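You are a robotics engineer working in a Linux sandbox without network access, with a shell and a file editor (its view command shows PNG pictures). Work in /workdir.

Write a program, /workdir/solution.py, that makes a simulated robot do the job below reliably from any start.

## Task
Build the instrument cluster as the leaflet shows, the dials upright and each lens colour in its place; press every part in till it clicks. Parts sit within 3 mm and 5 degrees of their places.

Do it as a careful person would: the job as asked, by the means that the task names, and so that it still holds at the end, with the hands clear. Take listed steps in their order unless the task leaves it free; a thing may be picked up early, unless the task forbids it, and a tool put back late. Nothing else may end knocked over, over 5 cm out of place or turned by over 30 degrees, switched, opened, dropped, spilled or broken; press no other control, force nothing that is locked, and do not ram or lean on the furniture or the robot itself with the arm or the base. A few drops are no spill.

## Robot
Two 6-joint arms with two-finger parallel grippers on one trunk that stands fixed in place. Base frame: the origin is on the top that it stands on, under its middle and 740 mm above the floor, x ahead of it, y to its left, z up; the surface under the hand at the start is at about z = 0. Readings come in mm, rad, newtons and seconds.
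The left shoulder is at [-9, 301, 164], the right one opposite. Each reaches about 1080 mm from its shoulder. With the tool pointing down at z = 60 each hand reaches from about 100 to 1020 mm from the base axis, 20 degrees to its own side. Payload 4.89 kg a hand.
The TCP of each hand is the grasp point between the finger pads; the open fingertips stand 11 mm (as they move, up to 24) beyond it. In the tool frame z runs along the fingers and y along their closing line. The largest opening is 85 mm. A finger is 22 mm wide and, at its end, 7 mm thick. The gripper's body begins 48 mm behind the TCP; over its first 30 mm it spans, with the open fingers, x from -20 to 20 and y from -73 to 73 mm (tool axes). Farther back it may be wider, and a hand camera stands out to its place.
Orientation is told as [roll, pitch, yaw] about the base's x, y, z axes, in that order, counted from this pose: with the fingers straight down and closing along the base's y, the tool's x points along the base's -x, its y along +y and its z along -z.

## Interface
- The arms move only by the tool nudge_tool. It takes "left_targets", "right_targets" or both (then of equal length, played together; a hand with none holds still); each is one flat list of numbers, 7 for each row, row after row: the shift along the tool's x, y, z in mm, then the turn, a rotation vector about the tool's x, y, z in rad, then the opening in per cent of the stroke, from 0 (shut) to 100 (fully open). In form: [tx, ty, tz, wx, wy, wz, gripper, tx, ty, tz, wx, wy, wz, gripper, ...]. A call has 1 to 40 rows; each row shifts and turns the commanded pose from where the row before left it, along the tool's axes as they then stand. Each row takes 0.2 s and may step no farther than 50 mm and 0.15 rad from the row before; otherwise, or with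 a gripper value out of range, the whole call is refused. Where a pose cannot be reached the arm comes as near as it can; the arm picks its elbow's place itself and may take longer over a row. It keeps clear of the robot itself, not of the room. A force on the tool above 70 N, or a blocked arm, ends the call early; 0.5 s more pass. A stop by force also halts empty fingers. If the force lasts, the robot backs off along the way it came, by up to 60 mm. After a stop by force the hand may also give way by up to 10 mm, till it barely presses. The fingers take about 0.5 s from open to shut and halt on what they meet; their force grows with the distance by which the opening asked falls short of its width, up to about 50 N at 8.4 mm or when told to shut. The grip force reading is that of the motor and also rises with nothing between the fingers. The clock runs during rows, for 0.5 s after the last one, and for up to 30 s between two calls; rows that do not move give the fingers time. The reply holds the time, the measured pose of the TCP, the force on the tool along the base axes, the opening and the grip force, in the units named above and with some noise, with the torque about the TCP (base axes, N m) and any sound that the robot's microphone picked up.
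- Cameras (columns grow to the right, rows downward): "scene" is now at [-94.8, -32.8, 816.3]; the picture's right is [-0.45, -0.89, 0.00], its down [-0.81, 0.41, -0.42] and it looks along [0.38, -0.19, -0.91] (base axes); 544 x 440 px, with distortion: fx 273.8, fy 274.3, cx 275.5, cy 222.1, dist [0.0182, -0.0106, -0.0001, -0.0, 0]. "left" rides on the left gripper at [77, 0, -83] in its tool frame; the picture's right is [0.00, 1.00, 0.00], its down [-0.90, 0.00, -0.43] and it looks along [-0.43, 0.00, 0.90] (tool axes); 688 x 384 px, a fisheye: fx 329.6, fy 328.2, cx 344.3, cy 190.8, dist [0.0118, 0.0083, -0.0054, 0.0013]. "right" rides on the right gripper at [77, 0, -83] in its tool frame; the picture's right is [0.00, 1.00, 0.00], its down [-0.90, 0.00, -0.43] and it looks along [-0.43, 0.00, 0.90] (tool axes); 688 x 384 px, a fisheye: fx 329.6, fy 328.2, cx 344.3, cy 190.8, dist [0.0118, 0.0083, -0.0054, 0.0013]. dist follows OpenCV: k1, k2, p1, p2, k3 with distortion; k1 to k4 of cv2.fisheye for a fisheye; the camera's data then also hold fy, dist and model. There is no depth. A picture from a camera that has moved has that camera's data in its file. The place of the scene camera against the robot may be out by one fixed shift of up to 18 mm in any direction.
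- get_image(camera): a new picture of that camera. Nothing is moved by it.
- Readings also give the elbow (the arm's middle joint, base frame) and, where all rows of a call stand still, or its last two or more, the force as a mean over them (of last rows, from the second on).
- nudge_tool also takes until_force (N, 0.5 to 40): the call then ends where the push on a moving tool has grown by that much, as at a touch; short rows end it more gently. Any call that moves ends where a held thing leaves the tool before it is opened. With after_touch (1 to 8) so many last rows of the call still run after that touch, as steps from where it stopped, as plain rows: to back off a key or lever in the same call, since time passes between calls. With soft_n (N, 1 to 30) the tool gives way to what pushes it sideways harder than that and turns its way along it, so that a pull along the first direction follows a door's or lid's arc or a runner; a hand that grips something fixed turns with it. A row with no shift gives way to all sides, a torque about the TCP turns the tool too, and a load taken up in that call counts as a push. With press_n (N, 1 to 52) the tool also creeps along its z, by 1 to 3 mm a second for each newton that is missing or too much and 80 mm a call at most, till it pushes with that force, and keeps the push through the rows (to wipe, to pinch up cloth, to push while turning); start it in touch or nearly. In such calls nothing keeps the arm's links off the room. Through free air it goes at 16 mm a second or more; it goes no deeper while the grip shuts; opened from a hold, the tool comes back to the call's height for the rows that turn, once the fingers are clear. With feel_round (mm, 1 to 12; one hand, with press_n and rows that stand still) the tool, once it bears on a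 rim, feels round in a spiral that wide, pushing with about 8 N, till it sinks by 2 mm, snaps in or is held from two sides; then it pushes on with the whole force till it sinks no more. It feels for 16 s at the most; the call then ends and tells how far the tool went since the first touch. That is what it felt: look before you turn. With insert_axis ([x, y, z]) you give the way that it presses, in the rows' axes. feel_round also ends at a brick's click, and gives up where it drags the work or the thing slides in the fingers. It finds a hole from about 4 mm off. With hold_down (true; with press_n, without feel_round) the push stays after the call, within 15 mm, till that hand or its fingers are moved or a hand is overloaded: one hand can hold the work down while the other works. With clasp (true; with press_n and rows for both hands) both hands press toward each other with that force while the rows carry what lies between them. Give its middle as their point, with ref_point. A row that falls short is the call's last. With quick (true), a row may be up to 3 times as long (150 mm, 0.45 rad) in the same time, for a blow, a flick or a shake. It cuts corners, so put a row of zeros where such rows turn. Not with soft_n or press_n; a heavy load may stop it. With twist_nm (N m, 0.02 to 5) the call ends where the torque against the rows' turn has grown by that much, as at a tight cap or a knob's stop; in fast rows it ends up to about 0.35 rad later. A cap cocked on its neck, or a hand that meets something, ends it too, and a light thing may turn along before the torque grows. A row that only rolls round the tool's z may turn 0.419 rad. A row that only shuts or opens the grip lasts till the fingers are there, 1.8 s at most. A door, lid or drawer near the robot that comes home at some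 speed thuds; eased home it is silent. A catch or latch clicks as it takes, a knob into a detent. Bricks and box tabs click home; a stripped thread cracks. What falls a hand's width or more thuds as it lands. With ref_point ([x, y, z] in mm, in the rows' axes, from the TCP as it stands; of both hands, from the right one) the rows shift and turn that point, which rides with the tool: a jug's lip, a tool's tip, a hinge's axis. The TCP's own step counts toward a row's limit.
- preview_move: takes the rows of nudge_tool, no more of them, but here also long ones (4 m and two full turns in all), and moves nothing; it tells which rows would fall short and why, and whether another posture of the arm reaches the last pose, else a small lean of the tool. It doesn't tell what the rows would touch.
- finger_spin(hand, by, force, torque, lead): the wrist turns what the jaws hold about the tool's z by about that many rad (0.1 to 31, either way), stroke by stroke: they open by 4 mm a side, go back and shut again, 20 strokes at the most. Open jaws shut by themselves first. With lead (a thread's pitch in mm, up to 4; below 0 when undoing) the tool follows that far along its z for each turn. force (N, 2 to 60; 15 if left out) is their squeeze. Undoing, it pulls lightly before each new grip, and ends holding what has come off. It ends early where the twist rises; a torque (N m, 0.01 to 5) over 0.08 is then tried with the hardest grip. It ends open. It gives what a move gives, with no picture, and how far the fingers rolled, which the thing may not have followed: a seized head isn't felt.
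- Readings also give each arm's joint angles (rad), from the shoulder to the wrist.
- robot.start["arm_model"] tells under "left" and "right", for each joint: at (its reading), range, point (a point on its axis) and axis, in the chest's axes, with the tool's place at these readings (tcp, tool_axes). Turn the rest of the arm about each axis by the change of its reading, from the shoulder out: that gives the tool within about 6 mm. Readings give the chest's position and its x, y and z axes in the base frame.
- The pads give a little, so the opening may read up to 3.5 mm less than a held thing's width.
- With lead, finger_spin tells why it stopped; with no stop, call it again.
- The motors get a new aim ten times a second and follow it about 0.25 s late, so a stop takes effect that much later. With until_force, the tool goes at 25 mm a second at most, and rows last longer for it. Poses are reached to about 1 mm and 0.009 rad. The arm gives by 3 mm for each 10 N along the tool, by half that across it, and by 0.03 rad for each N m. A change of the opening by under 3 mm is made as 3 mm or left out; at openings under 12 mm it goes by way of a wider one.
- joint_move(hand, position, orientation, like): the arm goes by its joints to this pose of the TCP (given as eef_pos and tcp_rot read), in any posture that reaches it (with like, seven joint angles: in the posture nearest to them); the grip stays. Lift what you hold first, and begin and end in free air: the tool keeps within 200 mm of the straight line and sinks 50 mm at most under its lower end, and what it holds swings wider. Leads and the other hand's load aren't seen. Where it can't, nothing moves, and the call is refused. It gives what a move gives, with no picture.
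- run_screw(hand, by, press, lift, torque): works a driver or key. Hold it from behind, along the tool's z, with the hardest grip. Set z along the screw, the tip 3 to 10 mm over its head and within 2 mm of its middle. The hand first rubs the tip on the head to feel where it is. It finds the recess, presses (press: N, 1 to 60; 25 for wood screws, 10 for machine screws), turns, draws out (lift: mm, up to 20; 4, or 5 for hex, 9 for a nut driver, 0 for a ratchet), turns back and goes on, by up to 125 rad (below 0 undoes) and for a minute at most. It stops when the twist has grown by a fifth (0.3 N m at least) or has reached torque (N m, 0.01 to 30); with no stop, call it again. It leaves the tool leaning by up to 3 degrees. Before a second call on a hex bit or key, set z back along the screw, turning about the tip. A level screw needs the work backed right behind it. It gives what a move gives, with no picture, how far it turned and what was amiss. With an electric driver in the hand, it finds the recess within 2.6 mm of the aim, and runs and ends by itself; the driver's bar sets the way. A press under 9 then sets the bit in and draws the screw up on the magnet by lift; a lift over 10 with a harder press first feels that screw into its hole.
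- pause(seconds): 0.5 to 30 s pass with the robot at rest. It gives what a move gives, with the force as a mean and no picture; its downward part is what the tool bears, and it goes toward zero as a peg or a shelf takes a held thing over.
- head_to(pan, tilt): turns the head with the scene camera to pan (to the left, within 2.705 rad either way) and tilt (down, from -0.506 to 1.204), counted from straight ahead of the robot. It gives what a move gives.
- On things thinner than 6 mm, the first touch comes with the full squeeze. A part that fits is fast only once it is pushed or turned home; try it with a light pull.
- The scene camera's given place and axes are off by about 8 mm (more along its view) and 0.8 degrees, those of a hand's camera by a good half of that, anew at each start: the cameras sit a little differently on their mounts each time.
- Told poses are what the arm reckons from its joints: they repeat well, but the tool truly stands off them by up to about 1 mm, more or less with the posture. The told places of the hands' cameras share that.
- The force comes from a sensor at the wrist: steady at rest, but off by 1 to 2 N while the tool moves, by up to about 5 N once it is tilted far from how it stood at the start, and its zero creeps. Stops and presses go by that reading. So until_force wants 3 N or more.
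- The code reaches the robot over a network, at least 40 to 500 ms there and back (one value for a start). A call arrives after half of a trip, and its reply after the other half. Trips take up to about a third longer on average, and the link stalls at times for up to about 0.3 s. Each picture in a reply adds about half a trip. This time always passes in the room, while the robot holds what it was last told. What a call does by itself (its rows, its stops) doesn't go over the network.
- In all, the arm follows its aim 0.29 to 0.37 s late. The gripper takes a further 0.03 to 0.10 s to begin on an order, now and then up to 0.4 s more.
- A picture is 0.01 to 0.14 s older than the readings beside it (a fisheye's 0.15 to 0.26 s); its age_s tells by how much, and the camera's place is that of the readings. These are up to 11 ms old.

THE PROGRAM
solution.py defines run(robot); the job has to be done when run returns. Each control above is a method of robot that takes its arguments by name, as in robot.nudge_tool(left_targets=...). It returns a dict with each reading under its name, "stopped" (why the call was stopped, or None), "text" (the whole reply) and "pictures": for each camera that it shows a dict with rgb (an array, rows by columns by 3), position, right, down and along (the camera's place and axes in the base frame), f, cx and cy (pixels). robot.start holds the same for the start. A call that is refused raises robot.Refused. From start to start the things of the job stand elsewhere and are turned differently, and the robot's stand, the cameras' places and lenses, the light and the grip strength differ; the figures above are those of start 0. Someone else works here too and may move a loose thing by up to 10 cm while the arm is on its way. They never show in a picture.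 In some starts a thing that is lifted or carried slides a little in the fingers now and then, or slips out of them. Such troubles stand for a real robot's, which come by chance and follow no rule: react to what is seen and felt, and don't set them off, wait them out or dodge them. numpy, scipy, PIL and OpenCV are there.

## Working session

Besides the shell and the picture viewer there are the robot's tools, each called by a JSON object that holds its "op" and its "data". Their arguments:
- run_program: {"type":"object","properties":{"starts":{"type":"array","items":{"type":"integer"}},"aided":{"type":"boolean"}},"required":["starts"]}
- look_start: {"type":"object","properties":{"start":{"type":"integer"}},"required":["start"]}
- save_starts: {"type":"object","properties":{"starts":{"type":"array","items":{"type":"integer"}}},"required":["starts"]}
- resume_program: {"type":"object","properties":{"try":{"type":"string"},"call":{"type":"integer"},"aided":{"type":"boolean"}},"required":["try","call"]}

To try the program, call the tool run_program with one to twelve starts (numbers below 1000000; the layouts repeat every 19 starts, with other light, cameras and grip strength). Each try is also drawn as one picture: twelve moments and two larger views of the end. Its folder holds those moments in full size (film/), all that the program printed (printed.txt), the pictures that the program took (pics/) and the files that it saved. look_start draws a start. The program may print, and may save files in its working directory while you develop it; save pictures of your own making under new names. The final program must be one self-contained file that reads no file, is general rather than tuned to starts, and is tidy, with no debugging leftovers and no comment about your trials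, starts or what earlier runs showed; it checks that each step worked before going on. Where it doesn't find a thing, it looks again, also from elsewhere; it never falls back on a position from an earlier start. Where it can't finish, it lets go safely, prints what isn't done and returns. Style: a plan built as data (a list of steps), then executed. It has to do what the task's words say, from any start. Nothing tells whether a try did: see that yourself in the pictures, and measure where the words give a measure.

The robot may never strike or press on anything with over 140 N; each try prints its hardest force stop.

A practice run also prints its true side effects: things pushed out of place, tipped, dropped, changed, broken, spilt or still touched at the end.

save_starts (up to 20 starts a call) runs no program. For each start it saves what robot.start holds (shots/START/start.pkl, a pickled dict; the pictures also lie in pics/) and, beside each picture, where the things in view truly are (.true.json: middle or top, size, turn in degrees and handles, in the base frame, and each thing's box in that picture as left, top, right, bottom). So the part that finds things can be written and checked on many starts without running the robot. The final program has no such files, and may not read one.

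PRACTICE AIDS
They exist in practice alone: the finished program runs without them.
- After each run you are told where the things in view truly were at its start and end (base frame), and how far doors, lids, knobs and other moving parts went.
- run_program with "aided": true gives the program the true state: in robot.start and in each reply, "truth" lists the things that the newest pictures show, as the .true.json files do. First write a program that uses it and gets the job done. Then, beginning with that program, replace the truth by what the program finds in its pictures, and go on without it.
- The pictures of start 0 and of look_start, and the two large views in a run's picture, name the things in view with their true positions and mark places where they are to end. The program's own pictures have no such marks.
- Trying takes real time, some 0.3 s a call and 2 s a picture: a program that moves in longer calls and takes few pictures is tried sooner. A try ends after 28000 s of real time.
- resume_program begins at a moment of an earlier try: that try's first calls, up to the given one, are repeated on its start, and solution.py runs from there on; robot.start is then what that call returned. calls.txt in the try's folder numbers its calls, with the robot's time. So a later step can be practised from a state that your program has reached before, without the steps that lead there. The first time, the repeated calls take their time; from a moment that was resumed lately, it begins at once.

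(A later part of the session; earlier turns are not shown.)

```bash
cd /workdir && cat src/a_geometry.py src/b_arm.py
```

```text
"""Build the instrument cluster with the right arm, guided by its hand camera and its wrist force."""
import copy
import functools
import itertools
from dataclasses import dataclass, field, replace

import cv2
import numpy as np
from scipy import ndimage
from scipy.optimize import least_squares
from scipy.spatial.distance import cdist
from scipy.spatial.transform import Rotation

# ---------------------------------------------------------------------------------------------
# Poses: 4 x 4 matrices in the base frame, in mm and rad
# ---------------------------------------------------------------------------------------------

UP = np.array([0.0, 0.0, 1.0])
FINGERS_DOWN = np.diag([-1.0, 1.0, -1.0])


class Trouble(Exception):
    """Something did not go as it should; the message says what."""


def wrap(angle):
    return (angle + np.pi) % (2 * np.pi) - np.pi


def heading(angle):
    return np.array([np.cos(angle), np.sin(angle), 0.0])


def about_z(angle):
    c, s = np.cos(angle), np.sin(angle)
    return np.array([[c, -s, 0.0], [s, c, 0.0], [0.0, 0.0, 1.0]])


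def about_y(angle):
    c, s = np.cos(angle), np.sin(angle)
    return np.array([[c, 0.0, s], [0.0, 1.0, 0.0], [-s, 0.0, c]])


def attitude(yaw, lean=0.0):
    """Tool axes with the closing line level and the wrist leaning toward the heading yaw."""
    return about_z(yaw) @ about_y(lean) @ FINGERS_DOWN


def pose(place, axes=np.eye(3)):
    result = np.eye(4)
    result[:3, :3], result[:3, 3] = axes, place
    return result


def inverse(frame):
    return pose(-frame[:3, :3].T @ frame[:3, 3], frame[:3, :3].T)


def carry(frame, points):
    """Points given in a frame, told in that frame's parent."""
    return np.asarray(points, float) @ frame[:3, :3].T + frame[:3, 3]


def shifted(frame, by):
    return pose(frame[:3, 3] + by, frame[:3, :3])


def turn_between(first, second):
    """Rotation vector from one pose to another, in the axes of the first."""
    return Rotation.from_matrix(first[:3, :3].T @ second[:3, :3]).as_rotvec()


def turned(frame, rotation_vector):
    return pose(frame[:3, 3], frame[:3, :3] @ Rotation.from_rotvec(rotation_vector).as_matrix())


def between(first, second, step, turn):
    """Poses along the straight way, without the first, at most step and turn apart."""
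    shift, rotation = second[:3, 3] - first[:3, 3], turn_between(first, second)
    count = int(max(1, np.ceil(np.linalg.norm(shift) / step), np.ceil(np.linalg.norm(rotation) / turn)))
    return [shifted(turned(first, rotation * k / count), shift * k / count) for k in range(1, count + 1)]


# ---------------------------------------------------------------------------------------------
# The arm
# ---------------------------------------------------------------------------------------------

STROKE, PAD_WIDTH, SPIN_LIMIT = 85.0, 22.0, 2.92
UPPER_ARM, FOREARM, SIDE_OFFSET, WRIST_LINK, WRIST_TO_TCP = 425.0, 392.0, 134.0, 100.0, 242.0
BASE_OVERHANG = 100.0


def fingertip(opening):
    """How far the fingertips stand beyond the TCP."""
    return float(np.interp(opening, [12, 25, 42, 59, 72, 85], [24.1, 23.9, 22.3, 19.3, 15.7, 11.0]))


def balls(start, end, radius, spacing=20.0):
    """A capsule as rows of (x, y, z, radius)."""
    count = int(np.linalg.norm(np.subtract(end, start)) / spacing) + 2
    return np.column_stack([np.linspace(start, end, count), np.full(count, radius)])


@functools.lru_cache
def gripper_shape(opening):
    """Balls that fill the gripper and its camera, in the tool frame."""
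    tip, half = fingertip(opening), opening / 2
    shape = [balls([0, 0, -105], [0, 0, -130], 42), balls([0, -22, -80], [0, 22, -80], 18, 12),
             balls([45, -14, -92], [45, 14, -92], 16), balls([82, -14, -100], [82, 14, -100], 18),
             [[*(40 * heading(angle) - 86 * UP), 8] for angle in np.radians(range(0, 360, 18))]]
    for side in (-1, 1):
        for x in (-10, -5, 0, 5, 10):
            shape.append(balls([x, side * (half + 1), tip - 1], [x, side * (half + 6), tip - 1], 1, 3))
        for x in (-7.5, -2.5, 2.5, 7.5):
            shape.append(balls([x, side * (half + 3.5), tip - 3.5], [x, side * (half + 3.5), tip - 38], 3.5, 5))
        for x in (-4, 4):
            shape.append(balls([x, side * (half + 7.5), tip - 14], [x, side * (half + 10), tip - 38], 3.5, 5))
        knuckle, crank = [side * (half + 25.5), tip - 51], [side * (55 + 0.17 * half), -64 - 0.54 * half]
        for x in (-8, 8):
            shape.append(balls([x, side * (half + 8), tip - 44], [x, *knuckle], 6.5, 7))
            shape.append(balls([x, *knuckle], [x, *crank], 7, 9))
            shape.append(balls([x, *crank], [x, side * 30, -84], 8, 12))
        for x in (-14, 0, 14):
            shape.append(balls([x, side * (half + 7.5), tip - 45], [x, side * 13, -77], 6, 7))
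    return np.vstack(shape)


def placed(frame, shape):
    return np.column_stack([carry(frame, shape[:, :3]), shape[:, 3]])


def gap(first, second):
    """The least room between two sets of balls."""
    return (cdist(first[:, :3], second[:, :3]) - first[:, 3:] - second[:, 3]).min()


HEAD_POST = np.vstack([balls([0, 0, -10], [0, 0, 20], 54), balls([0, 0, 20], [0, 0, 90], 38),
                       balls([0, 0, 100], [-40, 0, 800], 26)]
                      + [balls([-40, y, 102], [64, y, 102], 15, 12) for y in (-18, 0, 18)])


class Linkage:
    """An arm's links. A posture is (pan, reach of the wrist, TCP height, pitch, roll, spin)."""

    def __init__(self, start, side):
        self.inward, self.others = 1 if side == "right" else -1, HEAD_POST
        first_joint = start["arm_model"][side]["point"][0]
        self.shoulder = np.array(start["chest position"]) + np.array(first_joint) @ np.array(start["chest axes"])
        foot = self.shoulder * [1, 1, 0]
        collar = [[*(foot + (BASE_OVERHANG - 22) * heading(angle) + 52 * UP), 22] for angle in np.radians(range(0, 360, 12))]
        self.base = np.vstack([balls(foot, foot + 10 * UP, 76), collar, balls(foot, self.shoulder + 20 * UP, 62)])

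    def posture(self, tool):
        along = tool[:3, 2]
        wrist = tool[:3, 3] - WRIST_TO_TCP * along - self.shoulder
        reach = np.sqrt(max(wrist[0] ** 2 + wrist[1] ** 2 - SIDE_OFFSET ** 2, 0.0))
        pan = np.arctan2(wrist[1], wrist[0]) - self.inward * np.arctan2(SIDE_OFFSET, reach)
        ahead, aside = heading(pan), heading(pan + self.inward * np.pi / 2)
        pitch = np.arctan2(along @ ahead, -along[2])
        link = ahead * np.cos(pitch) + UP * np.sin(pitch)
        spin = np.arctan2(link @ tool[:3, 1], -link @ tool[:3, 0])
        return np.array([pan, reach, tool[2, 3], pitch, np.arcsin(along @ aside), spin])

    def tool(self, posture):
        pan, reach, height, pitch, roll, spin = posture
        ahead, aside = heading(pan), heading(pan + self.inward * np.pi / 2)
        link = ahead * np.cos(pitch) + UP * np.sin(pitch)
        along = (ahead * np.sin(pitch) - UP * np.cos(pitch)) * np.cos(roll) + aside * np.sin(roll)
        across = np.cross(link, along)
        axes = np.column_stack([across * np.sin(spin) - link * np.cos(spin),
                                across * np.cos(spin) + link * np.sin(spin), along])
        place = self.shoulder + reach * ahead + SIDE_OFFSET * aside + WRIST_TO_TCP * along
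        return pose([place[0], place[1], height], axes)

    def joints(self, tool):
        """Elbow, end of the forearm and the wrist's two bends, and the direction of the shoulder's axis."""
        pan, _, _, pitch, _, _ = self.posture(tool)
        ahead, aside = heading(pan), heading(pan + self.inward * np.pi / 2)
        wrist = tool[:3, 3] - WRIST_TO_TCP * tool[:3, 2]
        middle = wrist - WRIST_LINK * (ahead * np.cos(pitch) + UP * np.sin(pitch))
        out, rise = (middle - self.shoulder) @ ahead, middle[2] - self.shoulder[2]
        span = max(np.hypot(out, rise), 50.0)
        bend = np.arccos(min(1.0, (UPPER_ARM ** 2 + span ** 2 - FOREARM ** 2) / (2 * UPPER_ARM * span)))
        lift = np.arctan2(rise, out) + bend
        elbow = self.shoulder + UPPER_ARM * (ahead * np.cos(lift) + UP * np.sin(lift))
        return elbow, middle - SIDE_OFFSET * aside, middle, wrist, aside

    def links(self, tool):
        """Balls for base and upper arm, and balls for forearm and wrist, at this pose of the tool."""
        elbow, first, middle, wrist, aside = self.joints(tool)
        inner = [self.base, balls(self.shoulder, self.shoulder + 158 * aside, 62),
                 balls(self.shoulder + 138 * aside, elbow + 138 * aside, 52)]
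        outer = [balls(first, elbow, 50, 30), balls(first - 8 * aside, middle, 50), balls(middle, wrist, 50),
                 balls(wrist - 20 * tool[:3, 2], wrist + 100 * tool[:3, 2], 46)]
        return np.vstack(inner), np.vstack(outer)

    def room(self, tool, shape):
        """The room that arm and hand leave to the robot itself; below 0 where the arm cannot stand so."""
        _, first, _, wrist, _ = self.joints(tool)
        first_out, wrist_out = (np.linalg.norm(joint - np.minimum(self.shoulder, [np.inf, np.inf, joint[2]]))
                                for joint in (first, wrist))
        limits = min(3 * (first_out - 149), 3 * (wrist_out - 201), 200 * (SPIN_LIMIT - abs(self.posture(tool)[5])))
        if limits < 0:
            return limits
        (inner, outer), hand = self.links(tool), placed(tool, shape)
        return min(limits, gap(inner, hand), 2 * gap(self.others, np.vstack([outer, hand])) - 8)

    def swing(self, first, second):
        """Poses of a swing round the arm's own base, on which no joint winds up."""
        a, b = self.posture(first), self.posture(second)
        count = int(np.ceil(np.max(np.abs(b - a) / [0.09, 35, 35, 0.1, 0.1, 0.12]))) or 1
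        return [self.tool(a + (b - a) * k / count) for k in range(1, count)] + [second]


class Hand:
    """One arm with its gripper. Rows count from the commanded pose, so that is tracked as aim."""

    def __init__(self, robot, side):
        self.robot, self.side, self.clicks, self.pops = robot, side, 0, 0
        self.read(robot.start)
        self.aim, self.opening = self.pose, min(self.width, STROKE)

    def read(self, reply):
        axes = Rotation.from_euler("xyz", reply[self.side + "_tcp_rot"]).as_matrix() @ FINGERS_DOWN
        self.pose = pose(reply[self.side + "_eef_pos"], axes)
        self.force = np.array(reply[self.side + "_wrist_force"], float)
        self.width = reply[self.side + "_grip_width"]
        self.stopped = reply["stopped"]
        self.clicks += "snap" in reply["text"]
        self.pops += "pop" in reply["text"]

    def rows(self, poses):
        rows = []
        for last, here in zip([self.aim] + poses, poses):
            shift = last[:3, :3].T @ (here[:3, 3] - last[:3, 3])
            rows += [*shift, *turn_between(last, here), 100 * self.opening / STROKE]
        return {self.side + "_targets": [float(value) for value in rows]}

    def move(self, *goals, opening=None, step=45.0, rest=0, **options):
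        """Go through the goals on straight ways; tell whether that ran to its end."""
        if opening is not None:
            self.opening = float(np.clip(opening, 0, STROKE))
        poses = [self.aim]
        for goal in goals:
            poses += between(poses[-1], goal, step, 0.14)
        poses = poses[1:] + [poses[-1]] * rest
        for first in range(0, len(poses), 40):
            part = poses[first:first + 40]
            self.read(self.robot.nudge_tool(**self.rows(part), **options))
            self.track(part[-1], lost=bool(self.stopped) or "press_n" in options)
            if self.stopped:
                return False
        return True

    def settle(self, goal, point, within=0.4):
        """Work off the arm's play until the point, given in the tool frame, stands where the goal puts it."""
        for _ in range(6):
            turn = turn_between(self.pose, goal)
            miss = carry(goal, point) - carry(self.pose, point)
            if np.hypot(*miss[:2]) < within and np.linalg.norm(turn) < 0.03 * within:
                return
            self.move(shifted(turned(self.aim, 0.6 * turn), 0.7 * miss), rest=1)

    def track(self, aim, lost):
        """Keep the believed aim within the arm's play of the measured pose, less what it gives."""
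        along = self.pose[:3, 2]
        load = self.force if np.linalg.norm(self.force) > 4 else np.zeros(3)
        free = shifted(self.pose, -0.15 * (load + along * (along @ load)))
        shift, rotation = aim[:3, 3] - free[:3, 3], turn_between(free, aim)
        play = 0.0 if lost else 1.0
        self.aim = shifted(turned(free, np.clip(rotation, -0.012 * play, 0.012 * play)),
                           np.clip(shift, -1.2 * play, 1.2 * play))

    def can_go(self, goals):
        """Ask the robot whether the arm gets through the goals without meeting itself."""
        keep = np.unique(np.linspace(0, len(goals) - 1, 40).round().astype(int))
        try:
            reply = self.robot.preview_move(**self.rows([goals[k] for k in keep]))
        except self.robot.Refused:
            return False
        return "every row is in reach" in reply["text"]
```

```bash
cd /workdir && cat src/c_view.py src/d_parts.py src/e_find.py
```

```text
# ---------------------------------------------------------------------------------------------
# Pictures of the hand camera
# ---------------------------------------------------------------------------------------------

@dataclass
class Camera:
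    """What all pictures share: the mount (a shift and a turn in the camera's axes) and the bench's tint."""
    mount: np.ndarray = None
    tints: list = field(default_factory=list)


class View:
    """A fisheye picture as three channels, all zero on the bench: lighter, cooler and greener."""

    def __init__(self, picture, tool, camera, robot_shape):
        self.focal = np.array([picture["f"], picture["fy"]])
        self.centre = np.array([picture["cx"], picture["cy"]])
        self.lens = np.r_[np.asarray(picture["dist"])[::-1], 1.0]
        axes = np.column_stack([picture["right"], picture["down"], picture["along"]])
        self.told = pose(tool[:3, 3], Rotation.from_matrix(axes).as_matrix())
        self.camera = camera
        if camera.mount is None:
            camera.mount = np.r_[carry(inverse(self.told), picture["position"]), 0, 0, 0]
        rgb = cv2.GaussianBlur(np.asarray(picture["rgb"], np.float32), (0, 0), 0.6) + 6
        red, green, blue = np.moveaxis(np.log(rgb), -1, 0)
        self.channels = np.dstack([np.log(rgb.mean(-1)), blue - red, green - (red + blue) / 2])
        self.clear = self.unhidden(robot_shape)
        self.channels -= self.bench_colour().astype(np.float32)

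    def bench_colour(self):
        """The bench is the commonest colour round the parts; its tint is pooled over the first pictures."""
        colours, clear = self.flatten(Grid((0, -550), (480, 100), 5.0), 0.0)
        colours = colours[clear]
        if len(self.camera.tints) < 7:
            self.camera.tints.append(np.median(colours[:, 1:], 0))
        tint = np.median(self.camera.tints, 0)
        alike = np.linalg.norm(colours[:, 1:] - tint, axis=1) < 0.12
        return np.r_[np.median(colours[alike, 0] if alike.sum() > 50 else self.channels[..., 0]), tint]

    @property
    def frame(self):
        return self.told @ turned(pose(self.camera.mount[:3]), self.camera.mount[3:])

    @property
    def place(self):
        return carry(self.told, self.camera.mount[:3])

    def project(self, points):
        local = carry(inverse(self.frame), points)
        aside = np.hypot(local[..., 0], local[..., 1]) + 1e-9
        angle = np.arctan2(aside, local[..., 2])
        return local[..., :2] * (angle * np.polyval(self.lens, angle ** 2) / aside)[..., None] * self.focal + self.centre

    def unhidden(self, robot_shape):
        """Mask of the pixels that show neither the robot nor the lens's black corners."""
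        rows, columns = self.channels.shape[:2]
        pixels = np.stack(np.meshgrid(np.arange(1.5, columns, 4), np.arange(1.5, rows, 4)), -1)
        plane = (pixels - self.centre) / self.focal
        bent = np.linalg.norm(plane, axis=-1, keepdims=True)
        angle = bent / np.polyval(self.lens, bent ** 2)
        rays = np.concatenate([plane * np.sin(angle) / bent, np.cos(angle)], -1)
        centres = carry(inverse(self.frame), robot_shape[:, :3])
        distance = np.linalg.norm(centres, axis=1)
        seen = distance > robot_shape[:, 3] + 25
        limit = np.sqrt(distance[seen] ** 2 - (robot_shape[seen, 3] + 2.5) ** 2)
        clear = (rays @ centres[seen].T < limit).all(-1) & (angle[..., 0] < 1.0)
        return cv2.resize(clear.astype(np.uint8), (columns, rows), interpolation=cv2.INTER_NEAREST)

    def without(self, part):
        """The same picture with a known part masked out."""
        view = copy.copy(self)
        view.clear = self.clear.copy()
        for outline, top in part.kind.blocks or [(part.kind.outline, part.kind.height)]:
            corners = np.vstack([np.insert(outline, 2, height, 1) for height in (0, top)])
            edges = np.linspace(corners, np.roll(corners, -1, 0), 8).reshape(-1, 3)
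            cv2.fillConvexPoly(view.clear, cv2.convexHull(np.int32(self.project(carry(part.frame, edges)).round())), 0)
        return view

    def sample(self, pixels):
        """Colours at the pixels, and whether each shows the room."""
        pixels = pixels.astype(np.float32)
        return (cv2.remap(self.channels, pixels, None, cv2.INTER_LINEAR, borderMode=cv2.BORDER_REPLICATE),
                cv2.remap(self.clear, pixels, None, cv2.INTER_NEAREST) > 0)

    def flatten(self, grid, height):
        """The picture as seen from straight above, true for what lies at this height."""
        return self.sample(self.project(grid.points(height)))


@dataclass
class Grid:
    """A raster on the bench: rows run along x, columns along y."""
    low: tuple
    high: tuple
    cell: float

    @classmethod
    def around(cls, place, half, cell):
        return cls((place[0] - half, place[1] - half), (place[0] + half, place[1] + half), cell)

    def points(self, height=0.0):
        x, y = np.meshgrid(*(np.arange(a, b + 1e-6, self.cell) for a, b in zip(self.low, self.high)), indexing="ij")
        return np.stack([x, y, np.full_like(x, height, float)], -1)

    def place(self, index):
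        return np.array(self.low) + np.asarray(index) * self.cell

    def index(self, places):
        return np.rint((np.asarray(places)[..., :2] - self.low) / self.cell).astype(int)


# ---------------------------------------------------------------------------------------------
# The parts: how they look, what room they take and how they can be held. A part's frame has its
# origin under its middle. Its x points to the glass of a lying bulb, to twelve o'clock on a dial,
# and to the far side of housing and cover; u, v and w are a point's place in that frame.
# ---------------------------------------------------------------------------------------------

def ramp(value, none, full):
    return np.clip((value - none) / (full - none), 0.0, 1.0)


def shade(name, channels):
    """How well each pixel fits a named shade: from 0 to 1, or on an open scale for the comparatives."""
    light, cool, green = np.moveaxis(channels, -1, 0)
    shades = {
        "bench": lambda: ramp(np.hypot(cool, 1.5 * green), 0.24, 0.14),
        "wood": lambda: shade("bench", channels) * ramp(light, 0.0, 0.2),
        "grey": lambda: ramp(cool, 0.08, 0.18) * ramp(cool, 0.85, 0.7) * ramp(np.abs(green), 0.2, 0.13),
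        "white": lambda: shade("grey", channels) * ramp(light, 0.0, 0.25),
        "dark": lambda: ramp(cool, 0.08, 0.18) * ramp(np.abs(green), 0.2, 0.13) * ramp(light, 0.35, 0.1),
        "steel blue": lambda: ramp(cool, 0.55, 0.7),
        "orange": lambda: ramp(cool, -0.25, -0.45) * ramp(green, -0.25, -0.12) * ramp(light, -0.6, -0.35),
        "red": lambda: ramp(green, -0.18, -0.32) * ramp(cool, 0.1, -0.1),
        "green": lambda: ramp(green, 0.3, 0.45),
        "blue": lambda: ramp(cool, 0.9, 1.15),
        "cooler": lambda: cool,
        "warmer": lambda: -np.exp(cool),
        "greener": lambda: green,
        "redder": lambda: -np.exp(green + cool / 2),
        "lighter": lambda: 0.3 * light,
        "darker": lambda: -0.3 * np.exp(light),
        "paler": lambda: cool + 0.3 * light,
    }
    return 1 - shade(name[4:], channels) if name.startswith("not ") else shades[name]()


@dataclass
class Rim:
    """An edge that shows in pictures: inside it, the shade named as contrast is stronger."""
    places: np.ndarray
    normals: np.ndarray
    profile: list
    contrast: str

    def outline(self, eye):
        """The points of the profile, (outward, height), that stand out farthest for an eye in the part's frame."""
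        out, height = np.array(self.profile, float).T
        ahead = ((self.places - eye[:2]) * self.normals).sum(1)[:, None] + out
        best = np.argmax(np.arctan2(ahead, eye[2] - height), 1)
        return np.column_stack([self.places + self.normals * out[best, None], height[best]])


def circle(count):
    angles = np.arange(count) * 2 * np.pi / count
    return np.column_stack([np.cos(angles), np.sin(angles)])


def round_rim(middle, profile, contrast, count=36, hole=False):
    sign = -1 if hole else 1
    return Rim(np.tile(middle, (count, 1)), sign * circle(count), [(sign * r, z) for r, z in profile], contrast)


def straight_rim(corners, profile, contrast, spacing=6.0):
    """A rim along corners that run anticlockwise."""
    places, normals = [], []
    for a, b in zip(np.array(corners[:-1], float), np.array(corners[1:], float)):
        length = np.linalg.norm(b - a)
        count, margin = max(3, int(length / spacing)), min(3.0, 0.25 * length) / length
        places.append(a + np.linspace(margin, 1 - margin, count)[:, None] * (b - a))
        normals.append(np.tile([b[1] - a[1], a[0] - b[0]], (count, 1)) / length)
    return Rim(np.vstack(places), np.vstack(normals), profile, contrast)


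def box(u, v, near, far, half):
    """Signed distance from a rectangle that is symmetric in v."""
    along, across = np.maximum(near - u, u - far), np.abs(v) - half
    return np.where((along > 0) & (across > 0), np.hypot(along, across), np.maximum(along, across))


def band(distance, low, high):
    return (distance >= low) & (distance <= high)


def ring(low, high):
    return lambda u, v: band(np.hypot(u, v), low, high)


def prisms(w, *layers):
    """Distance from upright bodies, each given as (distance from its outline, height)."""
    return np.min([np.hypot(np.maximum(outline, 0), np.maximum(w - top, 0)) for outline, top in layers], 0)


@dataclass(eq=False)
class Grip:
    """The tool's pose in the part's frame. A grip that does not fit serves only to move the part.

    With drag, the fingertips stand on top of the part, to push it home or to draw it along by that much."""
    hold: np.ndarray
    width: float
    lean: float
    fits: bool
    edge: bool = False
    drag: np.ndarray = None


def grips(middle, width, tip, yaws, leans, fits=False, edge=False, rise=5.0):
    """Grips about a point of the part, with the pads' lowest corners at the height tip.

    Leaning pads end higher than that at the point itself, by rise at the most. With edge, the
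    point lies near a side of the pads, which leaves more room on that side."""
    found = []
    for yaw, lean in itertools.product(yaws, leans):
        axes, low_side = attitude(yaw, lean), -1 if lean < 0 else 1
        most = rise / np.tan(abs(lean) + 1e-9)
        aheads = [3.5 - 3 * abs(lean), PAD_WIDTH - 3.5] if edge else [min(PAD_WIDTH / 2 * np.cos(lean), most)]
        for ahead in (ahead for ahead in aheads if ahead <= most):
            corner = np.r_[middle, tip] + low_side * ahead * heading(yaw)
            hold = pose(corner - axes @ [-low_side * PAD_WIDTH / 2, 0, fingertip(width)], axes)
            found.append(Grip(hold, width, lean, fits, edge))
    return found


@dataclass(eq=False)
class Kind:
    """Patches (shade, region) find a part in a picture flattened at level; rims then place it exactly.

    Top tells where the fingertips can stand on it: over which point, how far over it and how far apart."""
    name: str
    height: float
    outline: np.ndarray
    solid: callable
    patches: list
    rims: list
    level: float
    cell: float = 1.5
    turns: int = 1
    strictness: float = 1.0
    needle: float = None
    grips: list = field(default_factory=list)
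    top: tuple = None
    blocks: list = None
    upright: np.ndarray = field(default_factory=lambda: np.eye(4))

    def radius(self):
        return np.linalg.norm(self.outline, axis=1).max()

    def shape(self):
        """Small balls round the part's sides and under it."""
        corners = np.vstack([self.outline, self.outline[:1]])
        return np.vstack([balls([*a * scale, w], [*b * scale, w], 0.5, 12) for a, b in zip(corners, corners[1:])
                          for scale, w in ((1, 0), (1, self.height), (0.6, 0))])


ANY_YAW = np.radians(np.arange(-180, 180, 15))
ENDWISE, CROSSWISE = np.array([0, np.pi]), np.array([-np.pi / 2, np.pi / 2])
LEANS = (0, 0.15, -0.15, 0.3, -0.3, 0.45, -0.45, 0.6, -0.6, 0.8)
FINE_LEANS = LEANS + (0.07, -0.07, 0.23, -0.23, 0.38, -0.38)
SOCKETS = [(-31.0, 32.0 * k) for k in (2, 1, 0, -1, -2)]
LEFT_WELL, RIGHT_WELL = (16.0, 35.0), (16.0, -42.0)
WEB = (16.0, -6.35)
CASE = [(54, -57), (54, 57), (30.5, 79.8), (-39, 83.8), (-52, 74), (-52, -74), (-39, -83.8), (30.5, -79.8), (54, -57)]
TAPER = 0.0575


def case(u, v):
    """Signed distance from the outline that housing and cover share."""
    return np.max([((u - a[0]) * (b[1] - a[1]) - (v - a[1]) * (b[0] - a[0])) / np.hypot(b[0] - a[0], b[1] - a[1])
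                   for a, b in zip(CASE, CASE[1:])], 0)


def to_sockets(u, v):
    return np.min([np.hypot(u - a, v - b) for a, b in SOCKETS], 0)


def to_windows(u, v):
    return np.minimum(np.hypot(u - LEFT_WELL[0], v - LEFT_WELL[1]) - 26, np.hypot(u - RIGHT_WELL[0], v - RIGHT_WELL[1]) - 21)


def lens_kind(colour, contrast):
    return Kind(colour + " lens", 16, 11 * circle(12), lambda u, v, w: prisms(w, (np.hypot(u, v) - 11, 16)),
                [(colour, ring(0, 9)), ("not " + colour, ring(17, 20)), ("not " + colour, ring(14, 17))],
                [round_rim((0, 0), [(11, 5.5), (11, 12), (9.5, 15)], contrast)], level=12, top=((0, 0, 0), 16, 0),
                grips=grips((0, 0), 22, 6.5, ANY_YAW, LEANS[:5], fits=True) + grips((0, 0), 22, 2.5, ANY_YAW, LEANS[3:])
                + grips((0, 0), 22, 8, ANY_YAW, FINE_LEANS, edge=True))


def dial_kind(name, radius, needle):
    beside_key = (ENDWISE[:, None] + np.radians(np.arange(-50, 51, 12.5))).ravel()
    return Kind(name, 26, (radius + 1) * circle(20),
                lambda u, v, w: prisms(w, (np.hypot(u, v) - radius, 26), (box(u, v, 0, radius + 4, 4), 22)),
                [("white", ring(0, radius - 6)), ("white", ring(radius - 5, radius - 2)),
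                 ("not white", ring(radius + 1.5, radius + 4))],
                [round_rim((0, 0), [(radius + 0.4, 25.3)], "paler", 48)], level=26, needle=needle,
                top=((0, 0, 0), 26, 2 * radius - 18),
                grips=grips((0, 0), 2 * radius, 14, beside_key, LEANS[:3], fits=True)
                + grips((0, 0), 2 * radius, 8, beside_key, LEANS) + grips((0, 0), 2 * radius, 17, beside_key, LEANS))


def bezel_kind(name, radius):
    return Kind(name, 14, radius * circle(20), lambda u, v, w: prisms(w, (np.hypot(u, v) - radius, 14)),
                [("grey", ring(radius - 4.5, radius - 1)), ("not grey", ring(radius + 2, radius + 5)),
                 ("not white", ring(0, radius - 15))],
                [round_rim((0, 0), [(radius + 0.1, 11.5)], "cooler", 48)], level=13, top=((0, 0, 0), 14, 2 * radius - 12),
                grips=grips((0, 0), 2 * radius, 7, ANY_YAW, LEANS[:3], fits=True) + grips((0, 0), 2 * radius, 2.5, ANY_YAW, LEANS[3:]))


def bulb_kind():
    """A bulb lies on its side, so it is taken with the hand leaning far over its glass."""
    def plan(u, v):
        return np.minimum(box(u, v, -5, 12, 6), box(u, v, -12, 0, 4.4))

    def flank(first, last, radius):
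        profile = [(radius * a, 6 + radius * b) for a, b in circle(24)]
        return [straight_rim(line, profile, "cooler", 1.5) for line in ([(first, 0), (last, 0)], [(last, 0), (first, 0)])]

    low = functools.partial(grips, rise=2.0)
    collar = straight_rim([(-1, -3), (-1, 3)], [(0, 11.8)], "cooler", 1.0)
    pin_end = straight_rim([(-12, 2.5), (-12, -2.5)], [(0, 3), (0, 9)], "cooler", 1.0)
    return Kind("bulb", 12, np.array([(12, -6), (12, 6), (-12, 6), (-12, -6)], float),
                lambda u, v, w: np.hypot(np.maximum(np.abs(u) - 12, 0), np.maximum(np.hypot(v, w - 6) - 6, 0)),
                [("white", lambda u, v: box(u, v, 0, 10, 4.5) <= 0), ("grey", lambda u, v: box(u, v, -10.5, 0, 3) <= 0),
                 ("not grey", lambda u, v: band(plan(u, v), 2.5, 5))],
                flank(-3, 12, 6) + flank(-12, -5, 3.9) + [collar, pin_end], level=6, cell=1.2, turns=16,
                grips=low((4.2, 0), 12, 1.2, [0], [1.05], fits=True)
                + low((0, 0), 24, 1.5, CROSSWISE, LEANS) + low((0, 0), 24, 1.5, CROSSWISE, FINE_LEANS, edge=True)
                + low((5, 0), 12, 1.5, ENDWISE, LEANS) + low((8, 0), 12, 1.5, ENDWISE, FINE_LEANS, edge=True)
                + low((2, 0), 12, 1.5, ENDWISE, FINE_LEANS, edge=True) + low((-9, 0), 10.5, 1.5, ENDWISE, FINE_LEANS, edge=True),
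                top=((6, 0, 6), 6, 0), upright=pose([6, 0, 12], about_y(-np.pi / 2)))


BULB = bulb_kind()
SPEEDOMETER = dial_kind("speedometer", 27.5, needle=np.radians(125))
FUEL_GAUGE = dial_kind("fuel gauge", 22.5, needle=np.radians(65.5))
LARGE_BEZEL, SMALL_BEZEL = bezel_kind("large bezel", 29), bezel_kind("small bezel", 24)
ORANGE_LENS, GREEN_LENS = lens_kind("orange", "warmer"), lens_kind("green", "greener")
BLUE_LENS, RED_LENS = lens_kind("blue", "cooler"), lens_kind("red", "redder")
COVER = Kind(
    "cover", 40, np.array(CASE[:-1], float),
    lambda u, v, w: prisms(w, (np.maximum(case(u, v), -to_windows(u, v)), 25.5), (box(u, v, 46, 55, 60), 40)),
    [("dark", lambda u, v: (case(u, v) < -4) & (to_windows(u, v) > 3) & (to_sockets(u, v) > 11) & (u > -42)),
     ("not dark", lambda u, v: to_windows(u, v) < -5), ("not dark", lambda u, v: band(case(u, v), 12, 18)),
     ("dark", lambda u, v: band(to_windows(u, v), 2, 7))],
    [round_rim(LEFT_WELL, [(25.7, 24.5)], "cooler", hole=True),
     round_rim(RIGHT_WELL, [(20.7, 24.5)], "cooler", hole=True),
     straight_rim(CASE[1:], [(0, 0), (0, 24.5)], "cooler")], level=25, cell=4.0, turns=72, strictness=0.5,
    top=((*WEB, 0), 25, 0),
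    grips=grips(WEB, 35.5, 20.5, ENDWISE, [0], fits=True) + grips(WEB, 35.5, 14, ENDWISE, LEANS)
    + grips((-29.8, 35), 44.4, 14, CROSSWISE, LEANS) + grips((-27, -42), 50.1, 14, CROSSWISE, LEANS)
    + grips((18, 69.5), 22, 14, ENDWISE - TAPER, LEANS) + grips((17.6, -70.2), 20.7, 14, ENDWISE + TAPER, LEANS))
HOUSING = Kind(
    "housing", 27, np.array([(54, -58), (54, 58), (42, 69), (42, 102), (-42, 102), (-42, 82), (-52, 74),
                             (-52, -74), (-42, -82), (-42, -102), (42, -102), (42, -69)], float),
    lambda u, v, w: prisms(w, (box(u, v, -42, 42, 102), 10), (np.hypot(np.abs(u) - 34.3, np.abs(v) - 94.5) - 4, 14),
                           (np.maximum(case(u, v), -7 - case(u, v)), 22), (np.abs(case(u, v) + 5) - 2, 26),
                           (case(u, v), 16), (to_sockets(u, v) - 8, 27), (np.abs(to_windows(u, v) - 3.8) - 1.5, 23.5)),
    [("white", lambda u, v: (case(u, v) < -4) & (to_sockets(u, v) > 12)), ("not white", lambda u, v: to_sockets(u, v) < 7),
     ("not white", lambda u, v: band(case(u, v), 6, 12)), ("steel blue", lambda u, v: (np.abs(u) < 26) & band(np.abs(v), 90, 99))],
    [straight_rim(side, [(0.5, 9.2), (0.5, 21.7), (-4, 26)], "cooler") for side in (CASE[:2], CASE[4:6])]
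    + [round_rim(middle, [(7.85, 15.6), (7.85, 26.7)], "darker", 16) for middle in SOCKETS]
    + [straight_rim([(42 * s, 86 * s), (42 * s, 102 * s), (-42 * s, 102 * s), (-42 * s, 86 * s)], [(-0.3, 0), (-0.3, 9.2)], "cooler")
       for s in (1, -1)], level=22, cell=3.0, turns=72,
    blocks=[(np.array(CASE[:-1], float), 24), (np.array([(42.0, -102), (42, 102), (-42, 102), (-42, -102)]), 10)])
RACK = Kind(
    "rack", 16, np.array([(11, -100), (11, 100), (-11, 100), (-11, -100)], float),
    lambda u, v, w: prisms(w, (box(u, v, -11, 11, 100), 16)),
    [("wood", lambda u, v: box(u, v, -10, 10, 95) <= 0), ("not wood", lambda u, v: band(box(u, v, -11, 11, 95), 2, 8))],
    [straight_rim([(11 * s, -88 * s), (11 * s, 88 * s)], [(0, 15)], "lighter") for s in (1, -1)]
    + [round_rim((0, 0), [(4.8, 15)], "lighter", 16, hole=True)], level=15, cell=2.0, turns=72)
LOOSE_KINDS = [COVER, SPEEDOMETER, FUEL_GAUGE, LARGE_BEZEL, SMALL_BEZEL, ORANGE_LENS, GREEN_LENS, BLUE_LENS, RED_LENS, BULB]


# ---------------------------------------------------------------------------------------------
# Finding parts in pictures
# ---------------------------------------------------------------------------------------------

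@dataclass(eq=False)
class Part:
    kind: Kind
    frame: np.ndarray
    score: float = 0.0

    @property
    def place(self):
        return self.frame[:3, 3]

    @property
    def yaw(self):
        return np.arctan2(self.frame[1, 0], self.frame[0, 0])

    def distance(self, points):
        return self.kind.solid(*carry(inverse(self.frame), points).T)

    def overlaps(self, other):
        small, large = sorted((self, other), key=lambda part: part.kind.radius)
        middle = carry(inverse(large.frame), small.place)[:2]
        return cv2.pointPolygonTest(np.float32(large.kind.outline), tuple(middle), True) > -0.4 * small.kind.radius


def apart(first, second):
    """Distance between two places, seen from above."""
    return np.hypot(first[0] - second[0], first[1] - second[1])


def candidates(view, kind, middle, half, floor=0.0, least=0.3):
    """Where the picture looks like this kind of part, within a square on the bench; best first."""
    margin = kind.radius + 12
    grid = Grid.around(middle, half + margin, kind.cell)
    channels, clear = view.flatten(grid, floor + kind.level)
    maps = [np.where(clear, shade(name, channels), 0.5).astype(np.float32) for name, _ in kind.patches]
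    steps = np.arange(-int(margin / kind.cell), int(margin / kind.cell) + 1) * kind.cell
    x, y = np.meshgrid(steps, steps, indexing="ij")
    best, best_yaw = np.zeros(clear.shape), np.zeros(clear.shape)
    for yaw in np.arange(kind.turns) * 2 * np.pi / kind.turns:
        u, v = x * np.cos(yaw) + y * np.sin(yaw), y * np.cos(yaw) - x * np.sin(yaw)
        score = np.ones(clear.shape)
        for fits, (_, region) in zip(maps, kind.patches):
            kernel = region(u, v).astype(np.float32)
            score *= cv2.filter2D(fits, -1, kernel / kernel.sum())
        best_yaw[score > best] = yaw
        best = np.maximum(best, score)
    found = []
    peaks = np.argwhere((best > least) & (best == ndimage.maximum_filter(best, 5)))
    for peak in sorted(map(tuple, peaks), key=lambda index: -best[index]):
        place = np.r_[grid.place(peak), floor]
        if np.abs(place[:2] - middle[:2]).max() <= half and all(apart(place, o.place) > 1.2 * kind.radius for o in found):
            found.append(Part(kind, pose(place, about_z(best_yaw[peak])), best[peak]))
    return found


def trace(view, part, span):
    """Seek the part's rims within span pixels of where they should show.

    Gives the rim points in the part's frame, the pixels found, the normals in the picture, and
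    the number of points that were in view."""
    eye = carry(inverse(part.frame), view.place)
    rims = part.kind.rims
    points = np.vstack([rim.outline(eye) for rim in rims])
    tangents = np.vstack([rim.normals for rim in rims]) @ [[0, 1, 0], [-1, 0, 0]]
    contrasts = np.concatenate([[rim.contrast] * len(rim.places) for rim in rims])
    pixels = view.project(carry(part.frame, points))
    along = view.project(carry(part.frame, points + 0.1 * tangents)) - pixels
    along /= np.linalg.norm(along, axis=1, keepdims=True)
    normals = along @ [[0, 1], [-1, 0]]
    offsets = np.arange(-span - 2, span + 2.01, 0.25)
    lines = pixels[:, None] + offsets[:, None] * normals[:, None]
    samples = [view.sample(lines + k * along[:, None]) for k in (-1, 0, 1)]
    channels, profiles = np.mean([sample[0] for sample in samples], 0), np.zeros(lines.shape[:2])
    for name in set(contrasts):
        profiles[contrasts == name] = shade(name, channels[contrasts == name])
    fall = -4 * ndimage.gaussian_filter1d(profiles, 2.5, axis=1, order=1)[:, 8:-8]
    peak = fall.argmax(1)
    in_view = samples[1][1].all(1)
    good = in_view & (peak > 0) & (peak < fall.shape[1] - 1) & (fall.max(1) > 0.025)
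    before, top, after = (fall[good, peak[good] + k] for k in (-1, 0, 1))
    offset = offsets[8 + peak[good]] + 0.125 * (before - after) / np.minimum(before - 2 * top + after, -1e-9)
    return points[good], pixels[good] + offset[:, None] * normals[good], normals[good], in_view.sum()


def refine(part, views, spans=(5, 3, 2), calibrate=False):
    """Fit the part's place and turn to its rims; with calibrate also its height and the camera's mount.

    Gives the share of the rim in view that lies where it should."""
    camera, share = views[0].camera, 0.0
    for span in spans:
        traces = [trace(view, part, span) for view in views]
        if sum(len(points) for points, *_ in traces) < 10:
            return 0.0
        frame, mount = part.frame, camera.mount

        def misses(x):
            """The unknowns: blur's swelling of the outline, x, y and turn; then height and mount."""
            part.frame = pose(frame[:3, 3] + [x[1], x[2], x[4] if calibrate else 0.0],
                              frame[:3, :3] @ about_z(x[3] / 50 if part.kind.turns > 1 else 0.0))
            if calibrate:
                camera.mount = mount + x[5:] * [1, 1, 1, 0.005, 0.005, 0.005]
            return np.concatenate([((view.project(carry(part.frame, points)) - pixels) * normals).sum(1) + 0.3 * x[0]
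                                   for view, (points, pixels, normals, _) in zip(views, traces)] + [0.3 * x[:1], 0.03 * x[1:]])

        solved = least_squares(misses, np.zeros(11 if calibrate else 4), loss="soft_l1" if span > 3 else "cauchy",
                               f_scale=0.6, max_nfev=15)
        share = (np.abs(misses(solved.x)[:-len(solved.x)]) < 1.2).sum() / sum(found[3] for found in traces)
    return share


def needle(view, dial):
    """The heading of the red needle on a dial's face, and how clearly it stands out."""
    rays = circle(360)[:, None] * np.linspace(0.2, 0.7, 14)[:, None] * dial.kind.radius
    channels, clear = view.sample(view.project(np.dstack([rays, np.full(rays.shape[:2], 26.0)]) + dial.place))
    redness = channels @ [0, -0.5, -1]
    redness = ndimage.gaussian_filter1d(((redness - np.median(redness)) * clear).mean(1), 1.5, mode="wrap")
    near = redness.argmax() + np.arange(-12, 13)
    weights = np.maximum(redness[near % 360] - 0.4 * redness.max(), 1e-9)
    return np.radians(near @ weights / weights.sum()), redness.max()


def recognise(view, kind, middle, half, floor):
    """The parts of a kind that lie on the bench within a square, exactly placed; best first."""
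    parts = []
    steeply_seen = [part for part in candidates(view, kind, middle, half, floor)
                    if apart(part.place, view.place) < 1.25 * (view.place[2] - floor)]
    for part in steeply_seen[:8]:
        first_span = max(5, round(1700 / np.linalg.norm(part.place - view.place)))
        part.score = (part.score * refine(part, [view], (first_span, 4, 3, 2))) ** kind.strictness
        around, clear = view.sample(view.project(part.place + (circle(48) * (kind.radius + 10)) @ np.eye(2, 3))[None])
        on_bench = shade("bench", around[clear]).sum() > 0.3 * clear.sum()
        if kind.needle:
            angle, redness = needle(view, part)
            part.frame = pose(part.place, about_z(angle - kind.needle))
            part.score *= ramp(redness, 0.02, 0.05)
        if on_bench and part.score > 0.4:
            parts.append(part)
    return sorted(parts, key=lambda part: -part.score)


def is_gone(view, part):
    """Whether the picture shows bare bench where the part was."""
    u, v = np.mgrid[-1:1:21j, -1:1:21j] * part.kind.radius
    inside = part.kind.patches[0][1](u, v)
    points = np.column_stack([u[inside], v[inside], np.full(inside.sum(), part.kind.level)])
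    channels, clear = view.sample(view.project(carry(part.frame, points))[None])
    return clear.mean() > 0.5 and shade("bench", channels[clear]).mean() > 0.85
```

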